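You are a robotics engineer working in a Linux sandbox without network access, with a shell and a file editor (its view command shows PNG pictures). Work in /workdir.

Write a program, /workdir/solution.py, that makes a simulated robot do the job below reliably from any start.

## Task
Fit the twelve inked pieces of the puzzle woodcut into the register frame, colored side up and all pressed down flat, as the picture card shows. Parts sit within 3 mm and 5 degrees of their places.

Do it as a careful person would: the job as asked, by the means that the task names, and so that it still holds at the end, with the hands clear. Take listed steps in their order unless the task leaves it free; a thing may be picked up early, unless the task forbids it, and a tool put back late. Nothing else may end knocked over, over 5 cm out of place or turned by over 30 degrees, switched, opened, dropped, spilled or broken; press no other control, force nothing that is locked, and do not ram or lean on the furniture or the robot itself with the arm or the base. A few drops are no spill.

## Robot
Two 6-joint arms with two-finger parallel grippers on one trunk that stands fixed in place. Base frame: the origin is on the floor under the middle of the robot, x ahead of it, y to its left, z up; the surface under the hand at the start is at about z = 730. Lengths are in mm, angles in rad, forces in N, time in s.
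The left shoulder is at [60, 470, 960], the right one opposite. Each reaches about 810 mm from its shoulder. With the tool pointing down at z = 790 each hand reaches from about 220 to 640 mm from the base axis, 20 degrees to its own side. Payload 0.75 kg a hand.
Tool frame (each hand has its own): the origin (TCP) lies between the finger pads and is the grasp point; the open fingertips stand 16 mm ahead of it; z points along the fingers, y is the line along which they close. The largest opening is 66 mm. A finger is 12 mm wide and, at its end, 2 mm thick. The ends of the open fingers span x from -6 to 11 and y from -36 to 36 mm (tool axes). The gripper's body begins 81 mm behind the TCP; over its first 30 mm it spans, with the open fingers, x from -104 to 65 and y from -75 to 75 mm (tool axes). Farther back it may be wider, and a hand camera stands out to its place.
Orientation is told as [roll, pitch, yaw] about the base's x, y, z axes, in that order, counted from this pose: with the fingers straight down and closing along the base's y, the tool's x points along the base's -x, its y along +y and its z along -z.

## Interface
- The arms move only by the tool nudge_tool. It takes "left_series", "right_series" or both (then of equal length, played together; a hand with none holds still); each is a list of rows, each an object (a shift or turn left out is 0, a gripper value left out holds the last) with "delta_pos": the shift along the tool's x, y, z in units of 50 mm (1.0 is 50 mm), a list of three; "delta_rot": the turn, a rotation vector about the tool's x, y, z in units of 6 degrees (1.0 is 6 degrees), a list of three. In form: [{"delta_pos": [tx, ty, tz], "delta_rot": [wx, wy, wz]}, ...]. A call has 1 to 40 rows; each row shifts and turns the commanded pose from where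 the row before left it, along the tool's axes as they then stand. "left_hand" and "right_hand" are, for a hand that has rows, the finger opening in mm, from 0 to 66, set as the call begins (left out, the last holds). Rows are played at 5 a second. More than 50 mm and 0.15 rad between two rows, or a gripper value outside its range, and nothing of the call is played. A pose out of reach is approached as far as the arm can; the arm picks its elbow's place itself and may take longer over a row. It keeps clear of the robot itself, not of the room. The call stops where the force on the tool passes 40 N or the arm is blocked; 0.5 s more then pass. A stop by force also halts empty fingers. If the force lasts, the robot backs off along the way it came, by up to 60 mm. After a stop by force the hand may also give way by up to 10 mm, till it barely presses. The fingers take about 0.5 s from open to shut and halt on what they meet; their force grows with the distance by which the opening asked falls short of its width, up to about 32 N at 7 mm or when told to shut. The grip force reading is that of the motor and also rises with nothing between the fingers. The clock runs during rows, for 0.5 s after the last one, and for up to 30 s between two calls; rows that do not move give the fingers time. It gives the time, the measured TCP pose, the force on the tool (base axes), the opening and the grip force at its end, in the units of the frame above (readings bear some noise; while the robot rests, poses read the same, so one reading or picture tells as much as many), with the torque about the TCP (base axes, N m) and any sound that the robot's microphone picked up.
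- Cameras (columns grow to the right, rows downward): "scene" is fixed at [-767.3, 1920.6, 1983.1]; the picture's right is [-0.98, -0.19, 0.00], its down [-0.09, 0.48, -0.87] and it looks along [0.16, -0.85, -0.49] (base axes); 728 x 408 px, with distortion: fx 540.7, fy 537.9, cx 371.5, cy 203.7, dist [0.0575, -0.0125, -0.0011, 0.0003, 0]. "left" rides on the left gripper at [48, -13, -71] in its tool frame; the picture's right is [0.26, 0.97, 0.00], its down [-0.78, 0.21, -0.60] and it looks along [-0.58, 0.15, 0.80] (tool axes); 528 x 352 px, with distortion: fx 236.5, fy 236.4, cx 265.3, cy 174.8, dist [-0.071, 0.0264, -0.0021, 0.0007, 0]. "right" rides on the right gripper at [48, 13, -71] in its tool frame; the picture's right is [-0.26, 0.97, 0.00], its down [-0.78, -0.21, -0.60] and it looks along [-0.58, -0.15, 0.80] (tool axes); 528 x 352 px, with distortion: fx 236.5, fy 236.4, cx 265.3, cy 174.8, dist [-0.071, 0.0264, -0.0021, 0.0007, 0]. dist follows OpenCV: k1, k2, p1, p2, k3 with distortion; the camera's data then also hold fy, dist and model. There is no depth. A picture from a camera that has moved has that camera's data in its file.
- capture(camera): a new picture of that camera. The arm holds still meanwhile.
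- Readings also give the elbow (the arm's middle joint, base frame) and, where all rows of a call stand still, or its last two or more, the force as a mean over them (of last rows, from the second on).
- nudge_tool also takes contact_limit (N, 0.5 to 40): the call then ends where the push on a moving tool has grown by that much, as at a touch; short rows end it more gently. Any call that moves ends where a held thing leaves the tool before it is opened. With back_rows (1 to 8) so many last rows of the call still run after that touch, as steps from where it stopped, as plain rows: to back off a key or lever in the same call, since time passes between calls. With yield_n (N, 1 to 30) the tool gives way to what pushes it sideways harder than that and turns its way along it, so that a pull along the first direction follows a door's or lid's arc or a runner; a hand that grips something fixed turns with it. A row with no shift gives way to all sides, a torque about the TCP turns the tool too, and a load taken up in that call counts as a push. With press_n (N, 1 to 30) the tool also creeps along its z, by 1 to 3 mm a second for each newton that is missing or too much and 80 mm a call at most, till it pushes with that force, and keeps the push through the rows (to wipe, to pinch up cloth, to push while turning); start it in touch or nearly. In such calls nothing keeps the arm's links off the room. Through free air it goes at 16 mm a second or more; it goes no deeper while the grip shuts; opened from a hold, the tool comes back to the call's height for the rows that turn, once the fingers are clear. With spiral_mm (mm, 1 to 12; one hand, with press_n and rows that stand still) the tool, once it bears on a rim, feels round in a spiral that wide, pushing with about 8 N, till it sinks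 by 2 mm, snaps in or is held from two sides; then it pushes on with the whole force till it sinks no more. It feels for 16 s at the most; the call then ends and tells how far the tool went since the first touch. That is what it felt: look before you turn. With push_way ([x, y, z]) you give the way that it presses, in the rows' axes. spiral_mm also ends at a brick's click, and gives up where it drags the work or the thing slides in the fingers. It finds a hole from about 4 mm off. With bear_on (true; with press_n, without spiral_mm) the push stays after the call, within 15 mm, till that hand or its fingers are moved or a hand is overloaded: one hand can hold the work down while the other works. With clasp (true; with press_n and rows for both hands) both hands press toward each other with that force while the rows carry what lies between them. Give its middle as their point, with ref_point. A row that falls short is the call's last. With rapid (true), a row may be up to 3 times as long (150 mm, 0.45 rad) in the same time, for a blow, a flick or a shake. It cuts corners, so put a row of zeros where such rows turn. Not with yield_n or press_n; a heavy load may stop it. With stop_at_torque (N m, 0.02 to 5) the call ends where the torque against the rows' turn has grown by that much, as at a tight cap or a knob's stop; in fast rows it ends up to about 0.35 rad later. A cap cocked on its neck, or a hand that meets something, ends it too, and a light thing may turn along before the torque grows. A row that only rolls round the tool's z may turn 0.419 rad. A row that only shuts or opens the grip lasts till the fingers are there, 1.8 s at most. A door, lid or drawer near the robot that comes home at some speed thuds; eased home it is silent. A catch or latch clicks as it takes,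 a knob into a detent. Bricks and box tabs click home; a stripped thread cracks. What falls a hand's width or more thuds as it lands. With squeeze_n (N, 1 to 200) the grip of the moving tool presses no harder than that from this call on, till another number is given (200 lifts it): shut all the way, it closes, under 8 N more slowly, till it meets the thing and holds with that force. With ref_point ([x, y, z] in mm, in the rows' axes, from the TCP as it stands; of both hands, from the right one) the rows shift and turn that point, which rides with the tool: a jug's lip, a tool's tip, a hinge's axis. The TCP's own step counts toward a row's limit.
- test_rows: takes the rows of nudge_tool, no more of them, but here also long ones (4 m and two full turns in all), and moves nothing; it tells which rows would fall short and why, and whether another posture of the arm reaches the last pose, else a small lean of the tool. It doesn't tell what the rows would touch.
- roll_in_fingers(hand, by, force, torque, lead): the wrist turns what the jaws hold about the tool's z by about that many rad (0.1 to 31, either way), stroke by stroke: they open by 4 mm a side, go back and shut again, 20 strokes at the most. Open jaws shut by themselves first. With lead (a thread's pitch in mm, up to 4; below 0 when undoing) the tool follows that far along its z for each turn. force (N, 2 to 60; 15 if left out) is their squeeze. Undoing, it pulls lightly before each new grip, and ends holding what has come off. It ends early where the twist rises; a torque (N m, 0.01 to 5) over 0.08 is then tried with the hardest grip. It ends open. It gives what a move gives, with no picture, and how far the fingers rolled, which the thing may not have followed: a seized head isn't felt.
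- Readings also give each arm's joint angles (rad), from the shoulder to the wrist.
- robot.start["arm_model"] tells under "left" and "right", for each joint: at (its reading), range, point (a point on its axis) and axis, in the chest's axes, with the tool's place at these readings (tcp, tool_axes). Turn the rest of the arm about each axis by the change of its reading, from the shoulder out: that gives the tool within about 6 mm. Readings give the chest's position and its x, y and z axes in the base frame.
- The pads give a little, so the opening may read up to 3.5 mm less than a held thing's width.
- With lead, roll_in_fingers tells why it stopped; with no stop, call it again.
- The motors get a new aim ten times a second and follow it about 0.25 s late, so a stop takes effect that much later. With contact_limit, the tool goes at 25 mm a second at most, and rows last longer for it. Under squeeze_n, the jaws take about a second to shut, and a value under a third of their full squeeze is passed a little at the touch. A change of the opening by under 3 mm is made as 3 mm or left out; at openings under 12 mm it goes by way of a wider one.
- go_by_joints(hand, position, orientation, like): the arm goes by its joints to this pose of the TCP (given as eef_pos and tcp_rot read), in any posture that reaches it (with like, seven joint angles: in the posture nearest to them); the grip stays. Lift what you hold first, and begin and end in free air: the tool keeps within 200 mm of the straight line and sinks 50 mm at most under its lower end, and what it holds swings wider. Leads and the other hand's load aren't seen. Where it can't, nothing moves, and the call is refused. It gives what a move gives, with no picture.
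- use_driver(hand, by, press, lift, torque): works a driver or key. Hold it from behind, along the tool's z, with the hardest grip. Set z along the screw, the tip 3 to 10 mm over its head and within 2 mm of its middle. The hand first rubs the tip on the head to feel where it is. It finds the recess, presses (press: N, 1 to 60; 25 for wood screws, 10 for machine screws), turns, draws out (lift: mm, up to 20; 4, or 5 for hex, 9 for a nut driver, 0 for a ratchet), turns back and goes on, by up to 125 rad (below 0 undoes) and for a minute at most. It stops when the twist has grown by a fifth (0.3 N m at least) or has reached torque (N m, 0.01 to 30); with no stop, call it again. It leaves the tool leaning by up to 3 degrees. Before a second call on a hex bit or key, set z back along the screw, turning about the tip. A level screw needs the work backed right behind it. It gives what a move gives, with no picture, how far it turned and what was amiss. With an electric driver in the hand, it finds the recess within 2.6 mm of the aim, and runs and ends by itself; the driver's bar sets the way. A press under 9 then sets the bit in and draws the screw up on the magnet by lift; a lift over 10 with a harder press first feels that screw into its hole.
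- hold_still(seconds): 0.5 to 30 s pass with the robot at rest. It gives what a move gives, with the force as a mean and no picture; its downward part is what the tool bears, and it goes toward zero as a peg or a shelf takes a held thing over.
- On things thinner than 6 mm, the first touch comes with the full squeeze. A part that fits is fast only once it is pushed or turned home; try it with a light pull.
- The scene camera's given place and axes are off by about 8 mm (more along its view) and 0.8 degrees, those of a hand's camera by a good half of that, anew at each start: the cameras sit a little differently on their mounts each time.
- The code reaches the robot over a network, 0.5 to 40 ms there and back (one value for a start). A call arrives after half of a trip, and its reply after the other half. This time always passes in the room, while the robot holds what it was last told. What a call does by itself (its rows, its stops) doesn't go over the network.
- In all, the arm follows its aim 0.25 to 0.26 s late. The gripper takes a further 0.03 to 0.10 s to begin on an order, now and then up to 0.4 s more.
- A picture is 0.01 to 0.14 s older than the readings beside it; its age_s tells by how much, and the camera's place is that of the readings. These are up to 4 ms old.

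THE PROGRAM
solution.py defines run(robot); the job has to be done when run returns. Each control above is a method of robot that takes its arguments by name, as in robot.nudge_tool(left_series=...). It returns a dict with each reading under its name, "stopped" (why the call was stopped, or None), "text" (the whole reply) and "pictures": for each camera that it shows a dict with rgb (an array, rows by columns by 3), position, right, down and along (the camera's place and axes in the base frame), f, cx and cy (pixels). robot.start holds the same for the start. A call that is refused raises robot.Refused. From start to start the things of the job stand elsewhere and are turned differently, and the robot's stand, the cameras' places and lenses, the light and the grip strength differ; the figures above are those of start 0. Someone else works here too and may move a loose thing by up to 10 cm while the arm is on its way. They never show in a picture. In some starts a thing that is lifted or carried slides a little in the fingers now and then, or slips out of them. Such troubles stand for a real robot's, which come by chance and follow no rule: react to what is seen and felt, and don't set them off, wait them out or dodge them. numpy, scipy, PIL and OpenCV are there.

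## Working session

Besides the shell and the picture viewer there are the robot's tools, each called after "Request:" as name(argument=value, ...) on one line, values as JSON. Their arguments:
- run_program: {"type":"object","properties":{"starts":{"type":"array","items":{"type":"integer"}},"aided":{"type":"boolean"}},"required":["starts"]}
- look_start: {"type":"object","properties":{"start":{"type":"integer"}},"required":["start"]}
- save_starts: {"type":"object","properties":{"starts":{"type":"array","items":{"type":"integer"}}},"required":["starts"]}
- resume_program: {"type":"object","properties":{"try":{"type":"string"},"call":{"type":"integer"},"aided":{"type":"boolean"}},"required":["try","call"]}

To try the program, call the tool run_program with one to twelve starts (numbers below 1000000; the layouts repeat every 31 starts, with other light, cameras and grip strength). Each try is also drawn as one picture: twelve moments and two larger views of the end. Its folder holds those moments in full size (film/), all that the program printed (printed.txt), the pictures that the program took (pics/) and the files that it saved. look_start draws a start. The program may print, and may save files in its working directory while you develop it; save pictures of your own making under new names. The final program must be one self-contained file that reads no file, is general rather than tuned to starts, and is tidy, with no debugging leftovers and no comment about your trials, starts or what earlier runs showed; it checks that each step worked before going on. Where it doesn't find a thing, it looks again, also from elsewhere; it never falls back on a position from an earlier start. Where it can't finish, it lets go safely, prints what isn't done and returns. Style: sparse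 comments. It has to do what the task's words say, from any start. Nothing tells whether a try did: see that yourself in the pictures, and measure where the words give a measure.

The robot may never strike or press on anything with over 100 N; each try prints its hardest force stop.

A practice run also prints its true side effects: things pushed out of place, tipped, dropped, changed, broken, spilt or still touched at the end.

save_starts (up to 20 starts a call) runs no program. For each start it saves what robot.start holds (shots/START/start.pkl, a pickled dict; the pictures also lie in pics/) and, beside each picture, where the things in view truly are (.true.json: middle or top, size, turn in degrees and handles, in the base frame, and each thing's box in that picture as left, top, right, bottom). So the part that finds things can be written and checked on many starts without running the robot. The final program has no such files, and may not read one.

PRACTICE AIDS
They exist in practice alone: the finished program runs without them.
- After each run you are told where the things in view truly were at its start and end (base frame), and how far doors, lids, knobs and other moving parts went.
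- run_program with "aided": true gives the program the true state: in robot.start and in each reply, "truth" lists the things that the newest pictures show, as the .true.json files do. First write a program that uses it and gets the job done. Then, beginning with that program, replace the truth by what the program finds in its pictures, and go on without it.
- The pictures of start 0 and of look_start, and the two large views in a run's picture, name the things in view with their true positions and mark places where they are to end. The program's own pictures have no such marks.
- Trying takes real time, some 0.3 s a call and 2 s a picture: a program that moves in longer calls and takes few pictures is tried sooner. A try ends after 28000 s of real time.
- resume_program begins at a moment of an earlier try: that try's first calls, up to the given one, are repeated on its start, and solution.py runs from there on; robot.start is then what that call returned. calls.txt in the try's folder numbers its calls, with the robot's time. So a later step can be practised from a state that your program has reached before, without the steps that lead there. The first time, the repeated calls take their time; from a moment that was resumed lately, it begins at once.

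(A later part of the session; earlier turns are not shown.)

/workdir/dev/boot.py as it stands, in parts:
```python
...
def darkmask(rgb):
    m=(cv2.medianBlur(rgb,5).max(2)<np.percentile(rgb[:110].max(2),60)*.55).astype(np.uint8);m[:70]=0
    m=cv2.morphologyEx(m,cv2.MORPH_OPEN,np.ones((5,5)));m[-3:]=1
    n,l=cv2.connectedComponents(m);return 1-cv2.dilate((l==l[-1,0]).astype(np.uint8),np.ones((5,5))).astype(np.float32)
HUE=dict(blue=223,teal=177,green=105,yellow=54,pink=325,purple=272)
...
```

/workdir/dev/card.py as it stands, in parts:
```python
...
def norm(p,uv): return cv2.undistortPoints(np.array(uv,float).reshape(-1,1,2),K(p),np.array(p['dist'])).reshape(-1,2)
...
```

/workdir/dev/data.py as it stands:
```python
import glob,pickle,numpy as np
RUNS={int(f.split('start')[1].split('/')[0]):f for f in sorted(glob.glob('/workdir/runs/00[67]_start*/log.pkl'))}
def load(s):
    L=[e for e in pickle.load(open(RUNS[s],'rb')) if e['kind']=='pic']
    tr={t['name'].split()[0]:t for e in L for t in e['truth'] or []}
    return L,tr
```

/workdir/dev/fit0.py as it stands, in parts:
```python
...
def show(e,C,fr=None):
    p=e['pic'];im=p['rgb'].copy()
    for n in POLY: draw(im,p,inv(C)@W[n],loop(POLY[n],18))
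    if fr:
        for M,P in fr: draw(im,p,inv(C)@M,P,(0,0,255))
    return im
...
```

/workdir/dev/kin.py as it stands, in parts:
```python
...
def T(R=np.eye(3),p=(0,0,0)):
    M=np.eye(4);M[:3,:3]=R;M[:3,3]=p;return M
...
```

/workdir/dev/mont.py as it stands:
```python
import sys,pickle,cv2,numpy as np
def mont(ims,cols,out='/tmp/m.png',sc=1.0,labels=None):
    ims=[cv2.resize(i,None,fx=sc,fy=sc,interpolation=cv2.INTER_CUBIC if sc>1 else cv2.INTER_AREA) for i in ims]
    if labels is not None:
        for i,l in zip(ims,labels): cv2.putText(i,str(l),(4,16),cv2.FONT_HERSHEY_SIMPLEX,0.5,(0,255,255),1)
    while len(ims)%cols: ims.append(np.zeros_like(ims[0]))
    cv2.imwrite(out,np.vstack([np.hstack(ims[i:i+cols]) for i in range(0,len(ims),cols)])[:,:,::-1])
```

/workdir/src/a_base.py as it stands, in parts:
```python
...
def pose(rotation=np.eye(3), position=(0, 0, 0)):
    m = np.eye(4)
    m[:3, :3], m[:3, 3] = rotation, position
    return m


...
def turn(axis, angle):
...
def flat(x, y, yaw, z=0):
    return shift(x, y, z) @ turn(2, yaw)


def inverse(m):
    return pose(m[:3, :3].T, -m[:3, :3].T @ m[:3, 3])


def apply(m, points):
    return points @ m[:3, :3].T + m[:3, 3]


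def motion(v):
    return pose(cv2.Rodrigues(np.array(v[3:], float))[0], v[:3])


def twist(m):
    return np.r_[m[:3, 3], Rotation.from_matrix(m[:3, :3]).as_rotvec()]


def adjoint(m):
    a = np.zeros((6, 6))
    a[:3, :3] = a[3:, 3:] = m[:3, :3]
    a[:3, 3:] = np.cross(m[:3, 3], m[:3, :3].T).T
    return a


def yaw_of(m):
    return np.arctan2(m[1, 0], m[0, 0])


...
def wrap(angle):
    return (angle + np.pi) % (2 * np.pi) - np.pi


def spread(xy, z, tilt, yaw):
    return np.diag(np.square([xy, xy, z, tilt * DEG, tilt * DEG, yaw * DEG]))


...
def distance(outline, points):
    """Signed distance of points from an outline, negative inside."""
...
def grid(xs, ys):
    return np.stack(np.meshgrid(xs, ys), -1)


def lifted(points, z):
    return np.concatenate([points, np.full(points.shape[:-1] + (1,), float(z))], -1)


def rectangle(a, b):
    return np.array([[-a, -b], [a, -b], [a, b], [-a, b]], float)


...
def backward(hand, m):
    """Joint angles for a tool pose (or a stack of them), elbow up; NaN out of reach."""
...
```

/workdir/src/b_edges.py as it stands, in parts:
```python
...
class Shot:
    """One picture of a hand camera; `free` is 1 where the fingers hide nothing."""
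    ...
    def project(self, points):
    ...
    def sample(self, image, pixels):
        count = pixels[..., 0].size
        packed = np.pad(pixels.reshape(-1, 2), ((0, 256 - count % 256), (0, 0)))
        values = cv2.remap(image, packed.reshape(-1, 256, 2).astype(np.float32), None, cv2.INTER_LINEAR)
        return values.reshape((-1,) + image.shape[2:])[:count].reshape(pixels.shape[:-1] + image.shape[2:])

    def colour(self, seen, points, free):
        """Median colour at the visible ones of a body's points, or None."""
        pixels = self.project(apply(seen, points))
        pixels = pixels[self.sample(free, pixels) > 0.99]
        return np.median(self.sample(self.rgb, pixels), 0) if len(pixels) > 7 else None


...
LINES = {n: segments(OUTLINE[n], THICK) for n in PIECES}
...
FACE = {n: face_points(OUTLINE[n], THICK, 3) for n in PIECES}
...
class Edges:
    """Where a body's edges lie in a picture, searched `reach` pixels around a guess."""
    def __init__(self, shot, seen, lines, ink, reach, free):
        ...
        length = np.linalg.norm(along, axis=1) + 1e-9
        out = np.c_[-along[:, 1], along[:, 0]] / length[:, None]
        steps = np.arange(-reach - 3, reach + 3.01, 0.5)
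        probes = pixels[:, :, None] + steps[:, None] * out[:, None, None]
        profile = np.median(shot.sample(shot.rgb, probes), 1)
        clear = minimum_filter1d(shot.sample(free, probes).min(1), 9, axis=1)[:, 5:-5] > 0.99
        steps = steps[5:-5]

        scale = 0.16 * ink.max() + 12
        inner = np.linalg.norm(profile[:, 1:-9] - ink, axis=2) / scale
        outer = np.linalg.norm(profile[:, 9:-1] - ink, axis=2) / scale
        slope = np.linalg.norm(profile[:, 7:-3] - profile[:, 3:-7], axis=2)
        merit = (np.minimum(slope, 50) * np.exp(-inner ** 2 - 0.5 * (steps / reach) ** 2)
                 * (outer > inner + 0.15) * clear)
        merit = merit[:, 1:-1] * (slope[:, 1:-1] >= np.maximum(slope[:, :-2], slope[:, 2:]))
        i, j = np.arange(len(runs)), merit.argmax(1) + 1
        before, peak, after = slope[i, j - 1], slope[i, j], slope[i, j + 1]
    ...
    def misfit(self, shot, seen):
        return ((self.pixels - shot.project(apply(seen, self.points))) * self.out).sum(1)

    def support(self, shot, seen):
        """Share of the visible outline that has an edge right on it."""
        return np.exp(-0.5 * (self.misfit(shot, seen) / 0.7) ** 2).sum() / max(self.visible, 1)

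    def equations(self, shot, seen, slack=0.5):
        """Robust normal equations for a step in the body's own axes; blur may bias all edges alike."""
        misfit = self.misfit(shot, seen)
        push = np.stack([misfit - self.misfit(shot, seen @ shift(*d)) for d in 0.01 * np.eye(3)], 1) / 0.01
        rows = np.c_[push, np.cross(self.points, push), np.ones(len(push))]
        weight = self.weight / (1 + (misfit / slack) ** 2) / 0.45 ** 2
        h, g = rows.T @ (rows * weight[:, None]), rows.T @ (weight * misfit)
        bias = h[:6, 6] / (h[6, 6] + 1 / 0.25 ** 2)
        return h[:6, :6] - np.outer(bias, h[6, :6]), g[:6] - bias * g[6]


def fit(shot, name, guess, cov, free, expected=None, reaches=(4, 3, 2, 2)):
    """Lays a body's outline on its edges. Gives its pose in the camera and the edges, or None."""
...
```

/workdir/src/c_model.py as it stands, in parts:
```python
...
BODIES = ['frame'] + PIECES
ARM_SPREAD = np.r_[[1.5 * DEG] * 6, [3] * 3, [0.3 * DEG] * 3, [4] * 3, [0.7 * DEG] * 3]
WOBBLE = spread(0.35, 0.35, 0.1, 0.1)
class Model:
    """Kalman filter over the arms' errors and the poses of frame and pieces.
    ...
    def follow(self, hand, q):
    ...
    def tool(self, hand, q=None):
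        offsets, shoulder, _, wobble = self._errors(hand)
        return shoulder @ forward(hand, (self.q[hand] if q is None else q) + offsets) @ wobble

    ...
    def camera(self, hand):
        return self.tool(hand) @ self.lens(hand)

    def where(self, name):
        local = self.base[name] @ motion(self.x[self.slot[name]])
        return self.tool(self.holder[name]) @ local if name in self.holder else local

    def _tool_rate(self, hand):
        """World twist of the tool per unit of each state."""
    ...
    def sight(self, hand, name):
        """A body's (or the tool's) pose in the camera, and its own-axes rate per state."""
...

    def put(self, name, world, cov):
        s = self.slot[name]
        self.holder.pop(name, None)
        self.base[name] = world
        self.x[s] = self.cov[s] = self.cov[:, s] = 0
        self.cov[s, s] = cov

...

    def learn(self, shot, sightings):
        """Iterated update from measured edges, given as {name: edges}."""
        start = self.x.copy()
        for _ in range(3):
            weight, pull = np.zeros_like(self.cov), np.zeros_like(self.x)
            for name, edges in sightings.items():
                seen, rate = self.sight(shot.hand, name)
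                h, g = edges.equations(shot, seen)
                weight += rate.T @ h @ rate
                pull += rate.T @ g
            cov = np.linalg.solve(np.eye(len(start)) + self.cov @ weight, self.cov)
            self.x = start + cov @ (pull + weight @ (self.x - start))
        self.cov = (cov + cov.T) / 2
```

View /tmp/m.png

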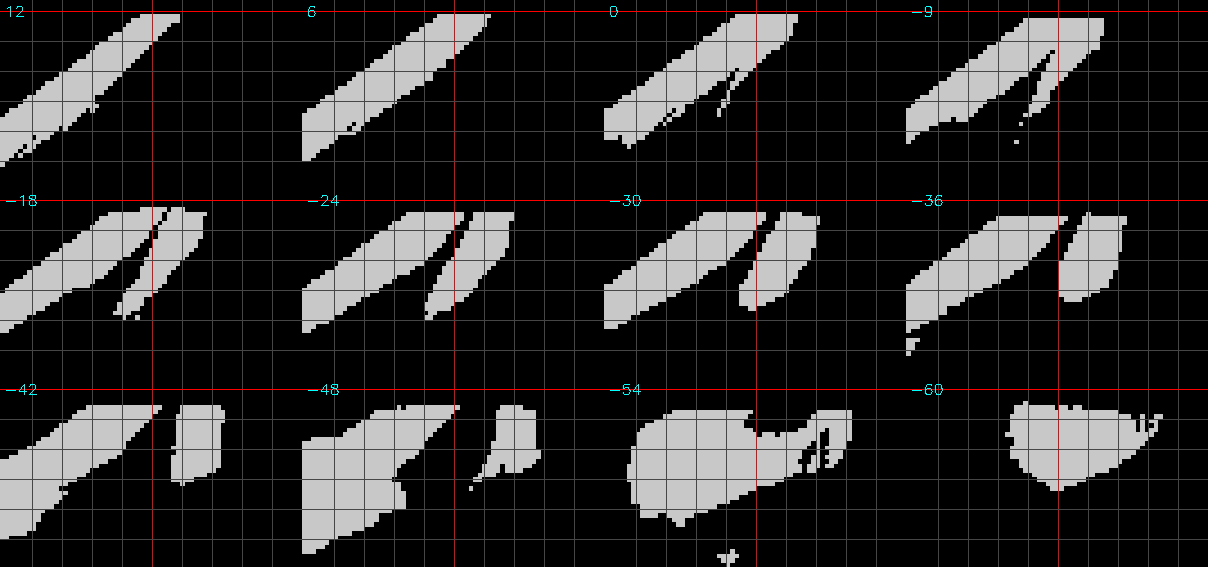

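```bash
cd /workdir/dev; cat > hull2.py <<'E'
from boot import *
D=pickle.load(open('/tmp/sil.pkl','rb'))
rng=np.random.default_rng(0)
items=[]
for w,lens,p,br,dk in D[1::3]:
    p=dict(p,rgb=np.zeros((1,1,3)));sh=Shot(p,'x',w);items.append((w,inverse(lens),sh,br,dk))
tip=np.array([[8.9,0,15.4],[-1.2,-.2,15.4]])
X=np.array([[19,21.5,-34],[-27,6.8,-60],[20,4,-40],[-20,32,-60], [25,4,-47],[25,25,-47],[29,5,-55],[28,24,-55],[15,5,-70],[10,36,-66],[22,4,-40],[20,27,-40]],float)
def mask(X,w,Ci,sh):
    m=np.zeros((176,264),np.uint8)
    for P in (np.r_[tip,X[:4]],X[4:]):
        for s in(1,-1):
            Q=apply(Ci,(P+[0,w/2,0])*[1,s,1]);u=Q[:,:2]/np.maximum(Q[:,2:],3)*sh.focal*.985+sh.centre
            cv2.fillConvexPoly(m,cv2.convexHull(np.int32(u.clip(-3e3,3e3)*8)),1,8,4)
    return m
def cost(X):
    c=0
    for (w,Ci,sh,br,dk),(pos,neg) in zip(items,TG):
        m=mask(X,w,Ci,sh);c+=3*cv2.countNonZero(pos&(1-m))+cv2.countNonZero(neg&m)
    return c/len(items)
TG=[]
for w,Ci,sh,br,dk in items:
    m=cv2.dilate(mask(X,w,Ci,sh),np.ones((15,15)));pos=cv2.morphologyEx(dk.astype(np.uint8),cv2.MORPH_OPEN,np.ones((3,3)))&m
    n,l=cv2.connectedComponents(br.astype(np.uint8));edge=np.unique(np.r_[l[0],l[:,0],l[:,-1]]);neg=(np.isin(l,edge)&br).astype(np.uint8)
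    TG.append((pos,neg))
c=cost(X);print(c)
for it in range(5000):
    Y=X.copy();i=rng.integers(len(X));Y[i]+=rng.normal(0,rng.choice([.4,1,3]),3);d=cost(Y)
    if d<c: X,c=Y,d
print(c,X.round().astype(int).tolist())
ims=[]
for w,Ci,sh,br,dk in items[:20]:
    m=mask(X.round(),w,Ci,sh);ims.append(np.dstack([br*200,br*200,m*255]).astype(np.uint8)+dk[...,None].astype(np.uint8)*np.uint8([50,0,0]))
mont(ims,5)
E
time python3 hull2.py
```

```text
2418.8333333333335
1204.75 [[18, 23, -33], [-28, 7, -59], [11, 4, -34], [-5, 33, -75], [28, 7, -48], [26, 25, -45], [26, 7, -54], [29, 25, -53], [3, 4, -65], [20, 23, -80], [17, 10, -33], [22, 21, -39]]
real	0m25.982s
user	0m26.107s
sys	0m0.076s
```

View /tmp/m.png

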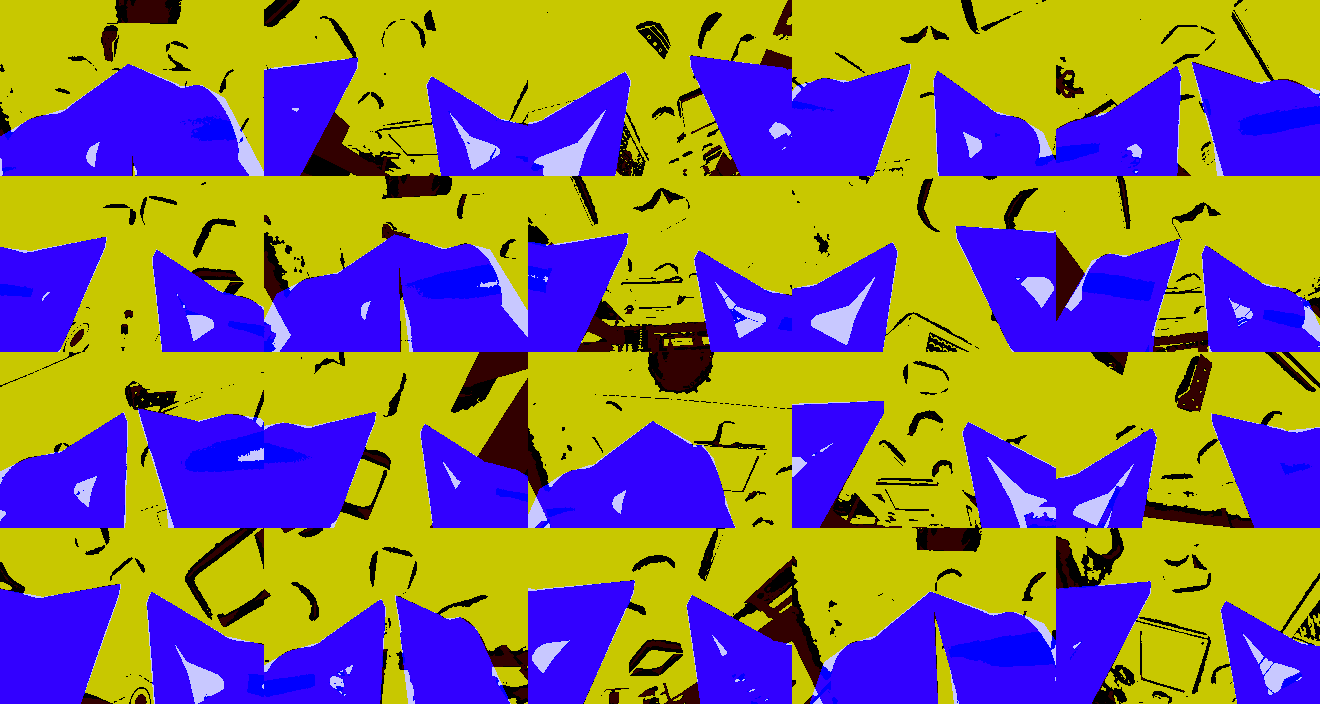

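```bash
cd /workdir/dev; cat > col.py <<'E'
from boot import *
B=pickle.load(open('boot.pkl','rb'))
def tablecol(sh,C):
    P=lifted(grid(np.arange(260,640,12),np.arange(-400,620,12)).reshape(-1,2),TABLE);Q=apply(inverse(C),P);u=sh.project(Q)
    c=sh.sample(sh.rgb,u[(sh.sample(sh.free,u)>.99)&(np.linalg.norm(Q,axis=1)<520)])
    c=c[(np.ptp(c,axis=1)<.22*c.max(1))&(c.max(1)>70)]
    return np.median(c,0) if len(c)>20 else None
F={n:[] for n in PIECES+['side','table']}
for st in sorted(RUNS):
    L,tr=load(st);T={h:[] for h in HANDS};shs=[]
    for i,e in enumerate(L):
        h=e['h'];sh=Shot(e['pic'],h,0);sh.free=darkmask(e['pic']['rgb']);t=tablecol(sh,B[st]['C'][i]);shs.append((sh,t))
        if t is not None: T[h].append(t)
    print(st,*[(np.median(T[h],0).round(),np.percentile(np.array(T[h])[:,1],[5,95]).round(),(np.array(T[h])[:,0]/np.array(T[h])[:,2]).std().round(3)) for h in HANDS])
    for i,(sh,t) in enumerate(shs):
        if t is None: continue
        t=np.median(T[sh.hand],0)
        for n in PIECES:
            seen=inverse(B[st]['C'][i])@B[st]['W'][n];u=sh.project(apply(seen,FACE[n]))
            if np.linalg.norm(seen[:3,3])>450 or sh.sample(sh.free,u).min()<1: continue
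            c=sh.sample(sh.rgb,u);F[n].append(np.r_[np.median(c,0)/t,c[:,1].std()/t[1],st,t[1],np.linalg.norm(seen[:3,3])])
for n,f in F.items():
    if not f: continue
    f=np.array(f);hsv=cv2.cvtColor(np.float32(f[None,:,:3]),cv2.COLOR_RGB2HSV)[0];hsv[:,0]=(hsv[:,0]+20)%360-20
    print(f'{n:7}',len(f),'H',np.percentile(hsv[:,0],[1,50,99]).round(),'S',np.percentile(hsv[:,1],[1,50,99]),'V',np.percentile(hsv[:,2],[1,50,99]),'tex',np.percentile(f[:,3],[1,50,99]),np.median(f[:,:3],0))
E
python3 col.py | sed 's/array//g; s/dtype=float32//g; s/np.float32//g'
```

```text
1 (([187., 186., 184.], ), ([176., 204.]), (0.002)) (([197., 193., 186.], ), ([187., 215.]), (0.008))
2 (([153., 155., 155.], ), ([143., 170.]), (0.003)) (([176., 172., 174.], ), ([152., 188.]), (0.005))
3 (([174., 180., 187.], ), ([161., 193.]), (0.007)) (([187., 190., 193.], ), ([168., 210.]), (0.01))
4 (([188., 174., 159.], ), ([160., 183.]), (0.003)) (([198., 194., 183.], ), ([185., 211.]), (0.006))
5 (([153., 155., 154.], ), ([146., 163.]), (0.003)) (([158., 156., 152.], ), ([149., 167.]), (0.024))
6 (([145., 146., 146.], ), ([133., 160.]), (0.007)) (([147., 148., 148.], ), ([139., 160.]), (0.006))
7 (([182., 174., 172.], ), ([154., 183.]), (0.005)) (([190., 179., 176.], ), ([160., 191.]), (0.004))
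8 (([175., 172., 162.], ), ([161., 184.]), (0.006)) (([171., 162., 152.], ), ([155., 174.]), (0.002))
9 (([195., 188., 179.], ), ([179., 199.]), (0.004)) (([205., 199., 193.], ), ([191., 215.]), (0.003))
11 (([174., 167., 168.], ), ([155., 181.]), (0.003)) (([157., 154., 158.], ), ([147., 168.]), (0.008))
13 (([155., 153., 152.], ), ([144., 159.]), (0.005)) (([165., 163., 163.], ), ([154., 177.]), (0.004))
15 (([163., 165., 175.], ), ([157., 191.]), (0.006)) (([158., 166., 175.], ), ([143., 184.]), (0.019))
16 (([157., 154., 149.], ), ([142., 158.]), (0.003)) (([169., 169., 166.], ), ([157., 180.]), (0.003))
17 (([189., 189., 187.], ), ([174., 202.]), (0.002)) (([184., 186., 179.], ), ([173., 205.]), (0.041))
18 (([157., 159., 161.], ), ([138., 171.]), (0.016)) (([162., 163., 163.], ), ([150., 178.]), (0.03))
19 (([191., 193., 196.], ), ([184., 212.]), (0.007)) (([186., 179., 183.], ), ([167., 196.]), (0.003))
grey    76 H [226. 238. 259.] S [0.03 0.05 0.09] V [0.83 0.97 1.1 ] tex [0.04 0.07 0.11] [0.93 0.93 0.97]
blue    82 H [220. 223. 226.] S [0.43 0.59 0.7 ] V [0.94 1.05 1.18] tex [0.05 0.1  0.16] [0.43 0.61 1.05]
teal    74 H [176. 178. 181.] S [0.43 0.53 0.63] V [0.85 0.98 1.08] tex [0.03 0.06 0.11] [0.46 0.97 0.96]
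green   75 H [103. 109. 113.] S [0.34 0.47 0.53] V [0.82 0.93 1.07] tex [0.04 0.06 0.09] [0.58 0.93 0.49]
brown   80 H [ 9. 15. 18.] S [0.24 0.43 0.55] V [0.61 0.71 0.88] tex [0.06 0.09 0.14] [0.71 0.47 0.4 ]
yellow  84 H [51. 53. 57.] S [0.46 0.69 0.76] V [1.17 1.36 1.55] tex [0.01 0.02 0.07] [1.36 1.26 0.42]
white   78 H [  2. 210. 262.] S [0.   0.03 0.09] V [1.24 1.41 1.62] tex [0.   0.04 0.08] [1.37 1.38 1.41]
pink    87 H [301. 327. 330.] S [0.23 0.34 0.4 ] V [1.15 1.32 1.53] tex [0.02 0.03 0.04] [1.32 0.89 1.15]
red     81 H [ 1.  5. 10.] S [0.39 0.59 0.71] V [1.06 1.24 1.4 ] tex [0.17 0.33 0.41] [1.24 0.59 0.51]
black   72 H [234. 245. 274.] S [0.06 0.13 0.2 ] V [0.32 0.42 0.77] tex [0.05 0.08 0.12] [0.37 0.36 0.42]
purple  72 H [264. 265. 268.] S [0.42 0.53 0.6 ] V [0.91 1.07 1.22] tex [0.04 0.08 0.12] [0.75 0.52 1.07]
orange  60 H [27. 30. 37.] S [0.58 0.67 0.77] V [1.2  1.35 1.54] tex [0.03 0.05 0.09] [1.35 0.9  0.44]
```

```bash
cd /workdir; cat > src/b_find.py <<'E'


# ---------------------------------------------------------------- fingers

# One finger in tool axes, with y counted from half the opening.
TIP = np.array([3.8, 0, 15.4])
FINGER_SOLIDS = [
    np.array([(8.9, 0, 15.4), (-1.2, -0.2, 15.4), (18, 23, -33), (-28, 7, -59), (11, 4, -34), (-5, 33, -75)]),
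    np.array([(28, 7, -48), (26, 25, -45), (26, 7, -54), (29, 25, -53), (3, 4, -65), (20, 23, -80),
              (17, 10, -33), (22, 21, -39)])]
FINGER_EDGES = np.array([[(14.5, 12.1, -12), (8.9, 0.2, 15.4)], [(8.9, -0.05, 15.4), (-1.25, -0.15, 15.4)],
                         [(-1.25, -0.15, 15.4), (-13.45, 3.1, -20)]])


def finger_lines(opening):
    lines = FINGER_EDGES + (0, opening / 2, 0)
    return np.r_[lines, (lines * (1, -1, 1))[:, ::-1]]


def finger_mask(shot, lens, opening):
    mask = np.zeros(shot.rgb.shape[:2], np.uint8)
    for solid in FINGER_SOLIDS:
        for side in (1, -1):
            p = apply(inverse(lens), (solid + (0, opening / 2, 0)) * (1, side, 1))
            pixels = p[:, :2] / np.maximum(p[:, 2:], 3) * shot.focal * 0.985 + shot.centre
            cv2.fillConvexPoly(mask, cv2.convexHull(np.int32(pixels.round())), 1)
    return mask


def piece_mask(shot, seen, name, foot=0):
    mask = np.zeros(shot.rgb.shape[:2], np.uint8)
    outline = rim(OUTLINE[name], 15)
    top, bottom = (np.int32(shot.project(apply(seen, lifted(outline, z))).round()) for z in (THICK, foot))
    if min(top.min(), bottom.min()) > -1000:
        cv2.fillPoly(mask, [top], 1)
        for side in np.stack([top, np.roll(top, 1, 0), np.roll(bottom, 1, 0), bottom], 1):
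            cv2.fillConvexPoly(mask, side, 1)
    return mask


def beside(mask, margin=2):
    return 1 - cv2.dilate(mask, np.ones((2 * margin + 1,) * 2)).astype(np.float32)


def finger_edges(shot, lens):
    """Edges of the open fingers, from a first guess of the camera's place on the tool."""
    lines, seen = finger_lines(shot.opening), inverse(lens)
    dark = cv2.medianBlur(shot.rgb.max(2), 3) < 0.5 * np.percentile(shot.rgb[:100].max(2), 70)
    signed = np.where(dark, 1, -1).astype(np.float32)
    smooth = cv2.GaussianBlur(signed, (0, 0), 2)
    points = np.concatenate([np.linspace(a, b, 8)[1:-1] for a, b in lines])
    ahead = np.concatenate([np.linspace(a, b, 8)[2:] for a, b in lines])
    for span, step in ((14, 2), (2, 0.5)):
        moves = np.stack(np.meshgrid(*[np.arange(-span, span + 0.1, step)] * 3), -1).reshape(-1, 1, 3)
        pixels = shot.project(apply(seen, points) + moves)
        along = shot.project(apply(seen, ahead) + moves) - pixels
        out = along[..., ::-1] * (-1, 1) / np.linalg.norm(along, axis=-1, keepdims=True)
        score = (shot.sample(smooth, pixels - 3 * out) - shot.sample(smooth, pixels + 3 * out)).sum(1)
        seen = pose(position=moves[score.argmax(), 0]) @ seen
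    ink = np.median(shot.rgb[dark & (finger_mask(shot, inverse(seen), shot.opening) > 0)], 0)
    cov = adjoint(inverse(seen)) @ spread(2, 2, 0.5, 0.5) @ adjoint(inverse(seen)).T
    for reach in (4, 3, 2):
        edges = Edges(shot, seen, lines, ink, reach, np.ones_like(shot.free))
        for _ in range(3):
            h, g = edges.equations(shot, seen, reach / 3)
            seen = seen @ motion(np.linalg.solve(np.eye(6) + cov @ h, cov @ g))
    return seen, edges


# ---------------------------------------------------------------- finding things by colour

# Hue (degrees), saturation and brightness, with the table's grey as white.
INKS = {
    'blue': ((205, 240), (0.28, 1), (0.6, 2)),
    'teal': ((155, 198), (0.25, 1), (0.6, 2)),
    'green': ((75, 135), (0.2, 1), (0.55, 2)),
    'yellow': ((46, 66), (0.38, 1), (0.95, 2)),
    'pink': ((292, 343), (0.16, 1), (0.9, 2)),
    'purple': ((250, 286), (0.26, 1), (0.6, 2)),
    'red': ((-10, 16), (0.3, 1), (0.93, 2)),
    'orange': ((22, 41), (0.54, 1), (1.0, 2)),
    'brown': ((0, 24), (0.17, 0.68), (0.42, 0.97)),
    'white': ((0, 360), (0, 0.15), (1.18, 2)),
    'black': ((0, 360), (0, 0.27), (0, 0.66)),
    'grey': ((0, 360), (0, 0.16), (0.68, 1.22)),
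    'frame': ((15, 62), (0.13, 0.66), (0.55, 2)),
}


def ink_match(rgb, grey, name):
    """True where colours may be that body's."""
    hsv = cv2.cvtColor(np.float32(rgb / grey).reshape(1, -1, 3), cv2.COLOR_RGB2HSV)[0]
    (h0, h1), (s0, s1), (v0, v1) = INKS[name]
    h, s, v = hsv.T
    return (((h - h0) % 360 <= h1 - h0) & (s >= s0) & (s <= s1) & (v >= v0) & (v <= v1)).reshape(rgb.shape[:-1])


def table_grey(shot, camera):
    points = apply(inverse(camera), lifted(grid(np.arange(260, 640, 12), np.arange(-360, 620, 12)), TABLE))
    pixels = shot.project(points)
    pixels = pixels[(shot.sample(shot.free, pixels) > 0.99) & (np.linalg.norm(points, axis=-1) < 520)]
    colours = shot.sample(shot.rgb, pixels)
    return colours[(np.ptp(colours, axis=1) < 0.22 * colours.max(1)) & (colours.max(1) > 70)]


def evidence(shot, grey, name):
    """+1 where the picture shows that body's ink, -1 where not. Grey is told from the table by its hatching."""
    match = ink_match(cv2.medianBlur(shot.rgb, 3), grey, name).astype(np.uint8)
    if name == 'grey':
        light = cv2.GaussianBlur(shot.rgb[..., 0] / grey[0], (0, 0), 0.6)
        lines = cv2.morphologyEx(light, cv2.MORPH_TOPHAT, np.ones((5, 5))) * match
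        blueness = cv2.blur(np.clip((shot.rgb[..., 2] / grey[2] - light) * match, -0.02, 0.12), (5, 5))
        return np.clip(cv2.blur(np.minimum(lines, 0.12), (5, 5)) * 30 + blueness * 18 - 1.2, -1, 1) * match + match - 1
    if name in ('red', 'brown'):
        match = cv2.morphologyEx(match, cv2.MORPH_CLOSE, np.ones((5, 5)))
    return 2 * match.astype(np.float32) - 1


def stencil(outline, yaw, cell):
    half = int((np.linalg.norm(outline, axis=1).max() + 8) / cell) + 1
    image = np.zeros((2 * half + 1,) * 2, np.uint8)
    corners = apply(turn(2, yaw), lifted(outline, 0))[:, :2] / cell + half
    cv2.fillPoly(image, [np.int32(corners * 16)], 1, shift=4)
    ring = cv2.dilate(image, cv2.getStructuringElement(cv2.MORPH_ELLIPSE, (7, 7))) - image
    return np.float32(image / image.sum() - 0.7 * (ring / ring.sum()))


def candidates(shot, camera, name, signs, z, centre, radius, yaws):
    """Best level poses of a body, with its foot at height z, in a map of its colour."""
    outline, cell, top = (OUTER, 4.0, RAIL) if name == 'frame' else (OUTLINE[name], 1.5, THICK)
    size = np.linalg.norm(outline, axis=1).max()

    def seen_from_above(middle, reach, step):
        steps = np.arange(-reach, reach + step, step)
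        places = grid(steps + middle[0], steps + middle[1])
        points = apply(inverse(camera), lifted(places, z + top))
        near = np.linalg.norm(points, axis=-1) < 2.6 * (camera[2, 3] - z) + 40
        return places, shot.sample(signs, shot.project(points)) * near

    places, plan = seen_from_above(centre, radius + size, 5.0)
    plan = cv2.GaussianBlur(np.maximum(plan, 0), (0, 0), size / 15)
    plan -= 0.7 * cv2.GaussianBlur(plan, (0, 0), size / 5)
    plan[np.linalg.norm(places - centre, axis=-1) > radius + size / 2] = 0
    found = []
    for _ in range(3):
        peak = np.unravel_index(plan.argmax(), plan.shape)
        if plan[peak] < 0.07:
            break
        plan[np.linalg.norm(places - places[peak], axis=-1) < size] = 0
        spots, patch = seen_from_above(places[peak], 1.5 * size + 12, cell)
        for yaw in yaws:
            shape = stencil(outline, yaw, cell)
            _, score, _, (i, j) = cv2.minMaxLoc(cv2.matchTemplate(patch, shape, cv2.TM_CCORR))
            found.append((score, *spots[j + len(shape) // 2, i + len(shape) // 2], yaw))
    best = []
    for score, x, y, yaw in sorted(found, reverse=True):
        distinct = all(abs(wrap(yaw - yaw_of(m))) > 0.35 or np.hypot(x - m[0, 3], y - m[1, 3]) > size / 2 for m in best)
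        if score > max(0.6, max(found)[0] - 0.3) and distinct and len(best) < 4:
            best.append(flat(x, y, yaw, z))
    return best
E
cat > dev/env.py <<'E'
import sys,time; sys.path.insert(0,'/workdir/dev')
import glob
for f in sorted(glob.glob('/workdir/src/*.py')): exec(compile(open(f).read(),f,'exec'))
from data import *
from mont import mont
np.set_printoptions(precision=2,suppress=True,linewidth=170)
def rd(s,h): return pose(Rotation.from_euler('xyz',s[h+'_tcp_rot']).as_matrix(),s[h+'_eef_pos'])@DOWN
def campose(p):
    u,_,v=np.linalg.svd(np.c_[p['right'],p['down'],p['along']]);return pose(u@v,p['position'])
def drawl(im,shot,seen,lines,col=(0,255,0),sc=1):
    for a,b in lines:
        Q=apply(seen,np.linspace(a,b,8))
        if Q[:,2].min()>8: cv2.polylines(im,[np.int32(((shot.project(Q).clip(-2e3,2e3)+.5)*sc-.5)*16)],False,col,1,cv2.LINE_AA,4)
E
cat > dev/t_fing.py <<'E'
from env import *
F=pickle.load(open('finger.pkl','rb'));R=[]
for st in sorted(RUNS):
    L,tr=load(st)
    for e in L[16:]:
        h=e['h'];sh=Shot(e['pic'],h,e['s'][h+'_grip_width'])
        if sh.opening<50: continue
        seen,ed=finger_edges(sh,inverse(rd(e['s'],h))@campose(e['pic']))
        R.append(np.r_[st,ed.support(sh,seen),apply(F['lens'][st,h]@seen,TIP)-TIP,twist(F['lens'][st,h]@seen)[3:]/DEG])
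R=np.array(R);print(len(R),np.percentile(R[:,1],[0,5,25,50]),np.percentile(np.abs(R[:,2:]),[50,95,100],axis=0));print(R[np.abs(R[:,2:5]).max(1)>.6])
E
cd dev; time python3 t_fing.py
```

```text
128 [0.19 0.31 0.49 0.64] [[0.09 0.04 0.14 0.13 0.09 0.14]
 [1.13 1.07 2.07 0.41 0.47 0.59]
 [2.47 2.73 5.46 1.7  1.87 1.58]]
[[ 1.    0.32 -1.51 -1.59  2.77 -0.22  0.5  -0.01]
 [ 1.    0.38  0.12 -0.41 -0.94 -0.09  0.13 -0.85]
 [ 2.    0.3  -1.66  1.45  2.71  0.05  0.12 -0.32]
 [ 2.    0.22  0.48 -0.74 -1.69  0.34 -0.25 -0.12]
 [ 3.    0.19  0.13  0.24 -0.68 -0.22 -0.39  0.25]
 [ 6.    0.43 -0.94  2.08  3.49  1.05  0.67  1.58]
 [ 8.    0.49  0.34  0.27 -0.83 -0.57  0.05 -0.39]
 [ 9.    0.34 -2.47  2.73  4.54  1.7   1.87  0.19]
 [ 9.    0.69  0.48  0.5  -1.09 -0.17  0.19  0.15]
 [17.    0.31 -1.15  1.18  2.09  0.26  0.51 -0.21]
 [17.    0.32 -1.75 -1.7   3.26 -0.15  0.84  0.56]
 [17.    0.31 -1.05  0.88  1.83  0.16  0.44 -0.37]
 [17.    0.49  2.26  2.56 -5.46  0.36 -0.21  0.95]
 [18.    0.32 -1.04  0.66  1.63 -0.02  0.06 -0.45]
 [19.    0.3  -1.1  -0.79  1.69  0.02  0.28  0.53]
 [19.    0.31 -1.24 -0.82  2.04 -0.09  0.54  0.61]]
real	0m9.337s
user	0m8.970s
sys	0m0.567s
```

```bash
cd /workdir; sed -i 's/scale = 0.16 \* ink.max() + 12/scale = 0.1 * ink.max() + 24/' src/b_edges.py; cat > src/d_eyes.py <<'E'


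# ---------------------------------------------------------------- reading pictures

ALL_YAWS = np.arange(-180, 180, 9) * DEG
LEVEL = spread(15, 0.05, 0.03, 15)
ANYHOW = spread(6, 6, 10, 10)


class Eyes:
    """Keeps the model in step with what the pictures show."""

    def __init__(self):
        self.model = Model()
        self.table = {h: np.zeros((0, 3), np.float32) for h in HANDS}
        self.grey = {}

    def prepare(self, shot):
        model, hand = self.model, shot.hand
        model.follow(hand, shot.q)
        shot.fingers = finger_mask(shot, model.lens(hand), shot.opening)
        shot.free = beside(shot.fingers)
        if len(self.table[hand]) < 3000:
            self.table[hand] = np.r_[self.table[hand], table_grey(shot, model.camera(hand))]
            self.grey[hand] = np.median(self.table[hand], 0) if len(self.table[hand]) else np.full(3, 175.0)

    def learn_mount(self, shot):
        """Places the camera on the tool by the outline of the open fingers."""
        model = self.model
        model.follow(shot.hand, shot.q)
        seen, edges = finger_edges(shot, model.lens(shot.hand))
        if edges.support(shot, seen) < 0.55:
            return False
        model.learn(shot, {'tool': edges}, {'tool': seen})
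        return True

    def clear_view(self, shot, name):
        """Where nothing that stands higher can hide the body."""
        model, mask = self.model, np.zeros_like(shot.fingers)
        level = model.where(name)[2, 3] if name in model.base else TABLE
        for other in PIECES:
            if other == name or other not in model.base or name in model.holder:
                continue
            if model.holder.get(other, shot.hand) == shot.hand and (
                    name == 'frame' or model.where(other)[2, 3] > level + 1.5 or other in model.holder):
                mask |= piece_mask(shot, model.sight(shot.hand, other)[0], other)
        return shot.free * beside(mask, 1)

    def quality(self, shot, name, fitted, free):
        if fitted is None:
            return 0
        ink = shot.colour(fitted[0], FACE[name], free)
        if ink is None or not (name in ('red', 'black') or ink_match(ink, self.grey[shot.hand], name)):
            return 0
        return fitted[1].support(shot, fitted[0])

    def share_in_view(self, shot, name, free):
        seen = self.model.sight(shot.hand, name)[0]
        camera = inverse(seen)[:3, 3]
        if np.linalg.norm(camera) > 480 or camera[2] - THICK < 0.3 * np.linalg.norm(camera):
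            return 0
        points = np.concatenate([np.linspace(a, b, int(np.linalg.norm(b - a) / 4) + 1) for a, b in LINES[name]])
        return (shot.sample(free, shot.project(apply(seen, points))) > 0.99).mean()

    def search(self, shot, name, centre, radius, yaws=ALL_YAWS, heights=(TABLE,), least=0.7):
        """Looks for a level body by its colour. Gives (quality, foot height, pose in the camera, edges)."""
        model, hand = self.model, shot.hand
        camera, free = model.camera(hand), self.clear_view(shot, name)
        signs = evidence(shot, self.grey[hand], name) * free
        best = None
        for z in heights:
            for world in candidates(shot, camera, name, signs, z, np.array(centre), radius, yaws):
                cov = LEVEL + model.doubt(hand, world)
                fitted = fit(shot, name, inverse(camera) @ world, cov, free, reaches=(5, 4, 3, 2))
                quality = self.quality(shot, name, fitted, free)
                if quality > 0.66 and fitted[1].visible >= least * fitted[1].total and (not best or quality > best[0]):
                    best = (quality, z) + fitted
        return best

    def track(self, shot, name, free):
        """Finds a known body near where it is expected. Gives (pose in the camera, edges) or None."""
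        model = self.model
        expected, rate = model.sight(shot.hand, name)
        cov = rate @ model.cov @ rate.T
        size = 100 if name == 'frame' else 30
        doubt = np.sqrt(np.trace(cov[:3, :3]) + size ** 2 * np.trace(cov[3:, 3:]))
        blur = doubt * shot.focal[0] / np.linalg.norm(expected[:3, 3])
        reaches = (3, 2, 2) if blur < 2 else (7, 5, 3, 2)
        fitted = fit(shot, name, expected, 2 * cov + spread(0.3, 0.2, 0.1, 0.3), free, reaches=reaches)
        if self.quality(shot, name, fitted, free) < 0.6 and blur > 3 and name not in model.holder:
            world = model.where(name)
            yaws = yaw_of(world) + np.arange(-8, 9, 4) * DEG
            found = self.search(shot, name, world[:2, 3], 3 * doubt, yaws, (world[2, 3],), 0.45)
            fitted = found and found[2:]
        if self.quality(shot, name, fitted, free) < 0.55:
            return None
        h, g = fitted[1].equations(shot, fitted[0])
        step = twist(inverse(expected) @ fitted[0]) + np.linalg.solve(h + np.diag([1e-3] * 3 + [1] * 3), g)
        surprise = step @ np.linalg.solve(np.eye(6) + h @ (cov + spread(0.15, 0.15, 0.05, 0.1)), h @ step)
        return fitted if surprise < 30 else None

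    def read(self, shot):
        """Updates the model from a picture. Notes in the shot what was seen and what was missed."""
        model = self.model
        self.prepare(shot)
        shot.seen, shot.missed = {}, {}
        for name in list(model.base):
            if model.holder.get(name, shot.hand) != shot.hand or self.share_in_view(shot, name, shot.free) < 0.1:
                continue
            free = self.clear_view(shot, name)
            share = self.share_in_view(shot, name, free)
            if share > (0.1 if name == 'frame' else 0.3):
                fitted = self.track(shot, name, free)
                if fitted:
                    shot.seen[name] = fitted
                else:
                    shot.missed[name] = share
        model.learn(shot, {n: f[1] for n, f in shot.seen.items()}, {n: f[0] for n, f in shot.seen.items()})

    def discover(self, shot, name, centre=(470, 60), radius=620, heights=(TABLE,)):
        model = self.model
        model.follow(shot.hand, shot.q)
        yaws = (-90 + np.arange(-40, 41, 4)) * DEG if name == 'frame' else ALL_YAWS
        found = self.search(shot, name, centre, radius, yaws, heights, 0.45 if name == 'frame' else 0.7)
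        if not found:
            return False
        _, z, seen, edges = found
        world = model.camera(shot.hand) @ seen
        model.put(name, flat(*world[:2, 3], yaw_of(world), z), LEVEL * (25 if z == TABLE else 100))
        model.learn(shot, {name: edges}, {name: seen})
        shot.seen[name] = seen, edges
        shot.missed.pop(name, None)
        return True
E
python3 - <<'E'
import re
p='/workdir/src/c_model.py';s=open(p).read()
i=s.index('    def learn(')
s=s[:i]+'''    def learn(self, shot, edges, fitted):
        """Iterated update from the edges of bodies, which were fitted at these poses in the camera."""
        start = self.x.copy()
        for again in (False, True, True):
            weight, pull = np.zeros_like(self.cov), np.zeros_like(self.x)
            for name in edges:
                seen, rate = self.sight(shot.hand, name)
                h, g = edges[name].equations(shot, seen, anchor=None if again else fitted[name])
                weight += rate.T @ h @ rate
                pull += rate.T @ g
            cov = np.linalg.solve(np.eye(len(start)) + self.cov @ weight, self.cov)
            self.x = start + cov @ (pull + weight @ (self.x - start))
        self.cov = (cov + cov.T) / 2
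'''
s=s.replace('''    def put(self''','''    def doubt(self, hand, world):
        """Covariance of the camera's pose, in the axes of a pose in the world."""
        i = self.arm[hand]
        rate = self._tool_rate(hand)
        rate[:, i + 12:i + 18] = adjoint(self.camera(hand))
        rate = adjoint(inverse(world)) @ rate
        return rate @ self.cov @ rate.T

    def put(self''')
s=s.replace("[4] * 3, [0.7 * DEG] * 3","[4] * 3, [0.4 * DEG] * 3").replace("[1.5 * DEG] * 6","np.array([1, 0.5, 0.5, 2.5, 1.8, 2.8]) * DEG")
open(p,'w').write(s)
p='/workdir/src/b_edges.py';s=open(p).read()
s=s.replace("def equations(self, shot, seen, slack=0.5):","def equations(self, shot, seen, slack=0.5, anchor=None):")
s=s.replace("        weight = self.weight / (1 + (misfit / slack) ** 2) / 0.45 ** 2","        stray = misfit if anchor is None else self.misfit(shot, anchor)\n        weight = self.weight / (1 + (stray / slack) ** 2) / 0.45 ** 2")
open(p,'w').write(s)
E
cat > dev/t_surv.py <<'E'
from env import *
F=pickle.load(open('finger.pkl','rb'))
def mk(e):
    h=e['h'];sh=Shot(e['pic'],h,e['s'][h+'_grip_width']);sh.q=backward(h,rd(e['s'],h));return sh
def run(st,verbose=False):
    L,tr=load(st);ey=Eyes();m=ey.model;t0=time.time();shots=[mk(e) for e in L];first={}
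    for e in L[:2]: m.mount[e['h']]=inverse(rd(e['s'],e['h']))@campose(e['pic'])
    for h in HANDS:
        k=sum(ey.learn_mount(s) for s in shots[16:] if s.hand==h and s.opening>50)
    for i,sh in enumerate(shots[:16]):
        ey.read(sh)
        for n in BODIES:
            if n not in m.base and ey.discover(sh,n): first[n]=i
    for i,sh in enumerate(shots[:16]):
        for n in BODIES:
            if n not in m.base and ey.discover(sh,n): first[n]=100+i
    def errs():
        E={}
        for n in PIECES:
            if n in m.base: W=m.where(n);E[n]=np.r_[W[:2,3]-tr[n]['centre'][:2],wrap(yaw_of(W)-tr[n]['yaw']*DEG)/DEG]
        return E
    E=errs();A=np.array(list(E.values()));md=np.median(A,0)
    for sh in shots[16:]: ey.read(sh)
    miss=[(i,n,round(v,1)) for i,s in enumerate(shots) for n,v in s.missed.items() if v>.7]
    W=m.where('frame') if 'frame' in m.base else np.eye(4)
    print(st,'lost',[n for n in BODIES if n not in m.base],'late',[n for n in first if first[n]>=100],'bad',[(n,e.round()) for n,e in E.items() if np.abs(e-md).max()>7],'med',md.round(1),'frame',W[:2,3].round(),round(yaw_of(W)/DEG,1),'seen',sum(len(s.seen) for s in shots),'miss',len(miss),[f'{i}{n}' for i,n,v in miss][:8],round(time.time()-t0))
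    return ey,shots,W
if __name__=='__main__':
    Fr={}
    for st in [int(a) for a in sys.argv[1:]] or sorted(RUNS): Fr[st]=run(st)[2]
    if len(sys.argv)<2: pickle.dump(Fr,open('frames.pkl','wb'))
E
cd dev; export OMP_NUM_THREADS=1 OPENBLAS_NUM_THREADS=1; time python3 t_surv.py
```

```text
1 lost [] late [] bad [('teal', array([1., 8., 0.])), ('yellow', array([-1.,  8.,  1.])), ('red', array([-1.,  9.,  0.]))] med [1.1 0.9 0.2] frame [431. -53.] -89.8 seen 101 miss 13 ['4blue', '5teal', '6blue', '7teal', '9teal', '9blue', '13purple', '15grey'] 7
2 lost [] late [] bad [] med [ 1.6 -0.4 -0.1] frame [433.  40.] -89.9 seen 101 miss 1 ['2white'] 8
3 lost [] late [] bad [] med [-5.1 -0.2 -0. ] frame [425.  -9.] -89.8 seen 117 miss 1 ['2white'] 8
4 lost [] late [] bad [] med [-9.6 -4.  -0.4] frame [472. -14.] -90.5 seen 112 miss 0 [] 9
5 lost [] late [] bad [('grey', array([ 176., -328.,   20.])), ('green', array([ 236.,  338., -155.]))] med [-0.6  0.4  0.2] frame [478.  91.] -89.9 seen 96 miss 3 ['6grey', '9grey', '22grey'] 7
6 lost ['grey'] late [] bad [('brown', array([353., 501., -76.]))] med [-4.3  1.2  0.5] frame [474.  -8.] -89.5 seen 100 miss 0 [] 9
7 lost [] late [] bad [('blue', array([ 89., -52., -34.])), ('brown', array([ 505.,   39., -171.]))] med [-0.5 -0.5 -0.5] frame [429.  40.] -90.3 seen 102 miss 1 ['21blue'] 8
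8 lost [] late [] bad [('green', array([-5., 10.,  1.])), ('brown', array([-2., 13., -0.])), ('pink', array([-1., 17., -3.])), ('black', array([-7., 10., -0.]))] med [ -1.  -13.1  -0.8] frame [479. -26.] -90.8 seen 75 miss 29 ['4brown', '5frame', '6brown', '6pink', '7teal', '9brown', '9teal', '9pink'] 7
9 lost ['grey'] late [] bad [('teal', array([ -0.,  -4., -91.])), ('red', array([  0.,  -9., 148.]))] med [-3.9 -3.6  0. ] frame [425. -67.] -90.5 seen 77 miss 9 ['6red', '9red', '11red', '17teal', '20red', '23teal', '24red', '26red'] 12
11 lost [] late [] bad [] med [-3.1 -5.7 -0.6] frame [427.  84.] -90.7 seen 131 miss 1 ['2blue'] 6
13 lost [] late [] bad [('grey', array([ 165., -147.,  -34.])), ('blue', array([ -3.,  -9., 178.])), ('red', array([  1.,   3., 174.]))] med [-0.6 -7.  -0.5] frame [481. -17.] -90.7 seen 103 miss 5 ['1white', '6red', '9red', '18red', '22grey'] 7
15 lost [] late [] bad [('red', array([-167.,  395.,   36.]))] med [ 0.3 -1.2 -0.5] frame [431.  89.] -90.4 seen 116 miss 4 ['12red', '12blue', '14red', '24red'] 6
16 lost [] late [] bad [] med [-0.6 -1.8 -0.6] frame [431. -62.] -90.5 seen 103 miss 0 [] 8
17 lost [] late [] bad [('blue', array([377., -97., -86.]))] med [-3.8 -3.8 -0.6] frame [477. 186.] -90.3 seen 107 miss 0 [] 7
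18 lost [] late [] bad [('grey', array([-1.,  3.,  0.])), ('teal', array([-11., -17., -89.])), ('green', array([-2.,  5., -0.])), ('brown', array([-4.,  6., -0.])), ('white', array([-4.,  6., -1.])), ('pink', array([ -6., -17.,  -1.])), ('purple', array([-2.,  4., -0.]))] med [-2.1 -9.4 -0.3] frame [527.  30.] -90.3 seen 82 miss 20 ['4blue', '4red', '5teal', '6purple', '7teal', '7pink', '9teal', '9pink'] 8
19 lost [] late [] bad [('black', array([274., 732.,  46.]))] med [-4.4 -4.3 -0.4] frame [425. -64.] -90.3 seen 101 miss 2 ['3blue', '23red'] 8
real	2m5.366s
user	2m0.602s
sys	0m4.915s
```

```bash
cd /workdir/dev; export OMP_NUM_THREADS=1 OPENBLAS_NUM_THREADS=1; cat > t_card.py <<'E'
from env import *
from scipy.optimize import least_squares
B=pickle.load(open('boot.pkl','rb'));Fr=pickle.load(open('frames.pkl','rb'))
names=['teal','blue','yellow','green','pink','purple']
cen={n:HOME[n]+FACE[n].mean(0)[:2] for n in names}
def cp(n,g,p):
    s,t0,a=g;t=t0+s*cen[n][1];return apply(flat(p[0],p[1],p[2],TABLE),np.array([s*cen[n][0],t*np.sin(a),t*np.cos(a)]))
O={}
for st in sorted(RUNS):
    L,tr=load(st);O[st]=[]
    for i,e in enumerate(L[:16]):
        sh=Shot(e['pic'],e['h'],0);fr=darkmask(e['pic']['rgb']);C=B[st]['C'][i];g=np.median(sh.rgb[:100].reshape(-1,3),0)
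        g=np.median(np.concatenate([table_grey(Shot(x['pic'],'',0),B[st]['C'][k]) for k,x in enumerate(L[:6]) if x['h']==e['h']]),0)
        for n in names:
            k=cv2.morphologyEx(ink_match(cv2.medianBlur(sh.rgb,5),g,n).astype(np.uint8),cv2.MORPH_CLOSE,np.ones((3,3)))
            N,l,stt,ce=cv2.connectedComponentsWithStats(k)
            u=sh.project(apply(inverse(C),cp(n,(1.7,160,.6),(Fr[st][0,3]+230,Fr[st][1,3],-np.pi/2))))
            up=sh.project(apply(inverse(C)@B[st]['W'][n],FACE[n].mean(0)))
            for j in range(1,N):
                x,y,w,h,a=stt[j]
                if a>350 and min(x,y)>2 and x+w<526 and y+h<350 and np.linalg.norm(ce[j]-u)<70 and np.linalg.norm(ce[j]-up)>15 and fr[cv2.dilate((l==j).astype(np.uint8),np.ones((3,3)))>0].min()>0:
                    s2=Shot(dict(e['pic'],rgb=np.zeros((1,1,3))),'',0);O[st].append((s2,inverse(C),n,ce[j]))
S=[s for s in O if len(O[s])>4]
def res(x): return np.concatenate([sh.project(apply(Ci,cp(n,x[:3],x[3+3*k:6+3*k])))-u for k,s in enumerate(S) for sh,Ci,n,u in O[s]])
x=np.r_[1.7,160,.6,np.ravel([(Fr[s][0,3]+230,Fr[s][1,3],-np.pi/2) for s in S])]
r=least_squares(lambda x:np.r_[res(x),(x[3+3*S.index(15)]-(743-96.5))*3],x,loss='cauchy',x_scale='jac');x=r.x;print(x[:2],x[2]/DEG,np.median(np.abs(res(x))))
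for k,s in enumerate(S):
    p=x[3+3*k:6+3*k];M=inverse(flat(*p));d=[]
    for n in PIECES:
        Q=apply(M@B[s]['W'][n],lifted(OUTLINE[n],0));d.append(distance(rectangle(210,96.5)+[0,96.5],Q).min())
    print(s,len(O[s]),p[:2].round(),(p[:2]-Fr[s][:2,3]).round(),round(p[2]/DEG),'nearest pieces',np.sort(d)[:2].round())
E
python3 t_card.py; cat > /tmp/a.py <<'E'
import sys; sys.path.insert(0,'/workdir/dev')
from mont import *
ims=[cv2.imread(f'/workdir/runs/005_start0/pics/{n}_left.png')[:,:,::-1].copy() for n in (193,195,198,200)]
mont(ims,2,sc=1.3)
E
python3 /tmp/a.py
```

```text
Traceback (most recent call last):
  File "/workdir/dev/t_card.py", line 12, in <module>
    sh=Shot(e['pic'],e['h'],0);fr=darkmask(e['pic']['rgb']);C=B[st]['C'][i];g=np.median(sh.rgb[:100].reshape(-1,3),0)
                                  ^^^^^^^^
NameError: name 'darkmask' is not defined
```

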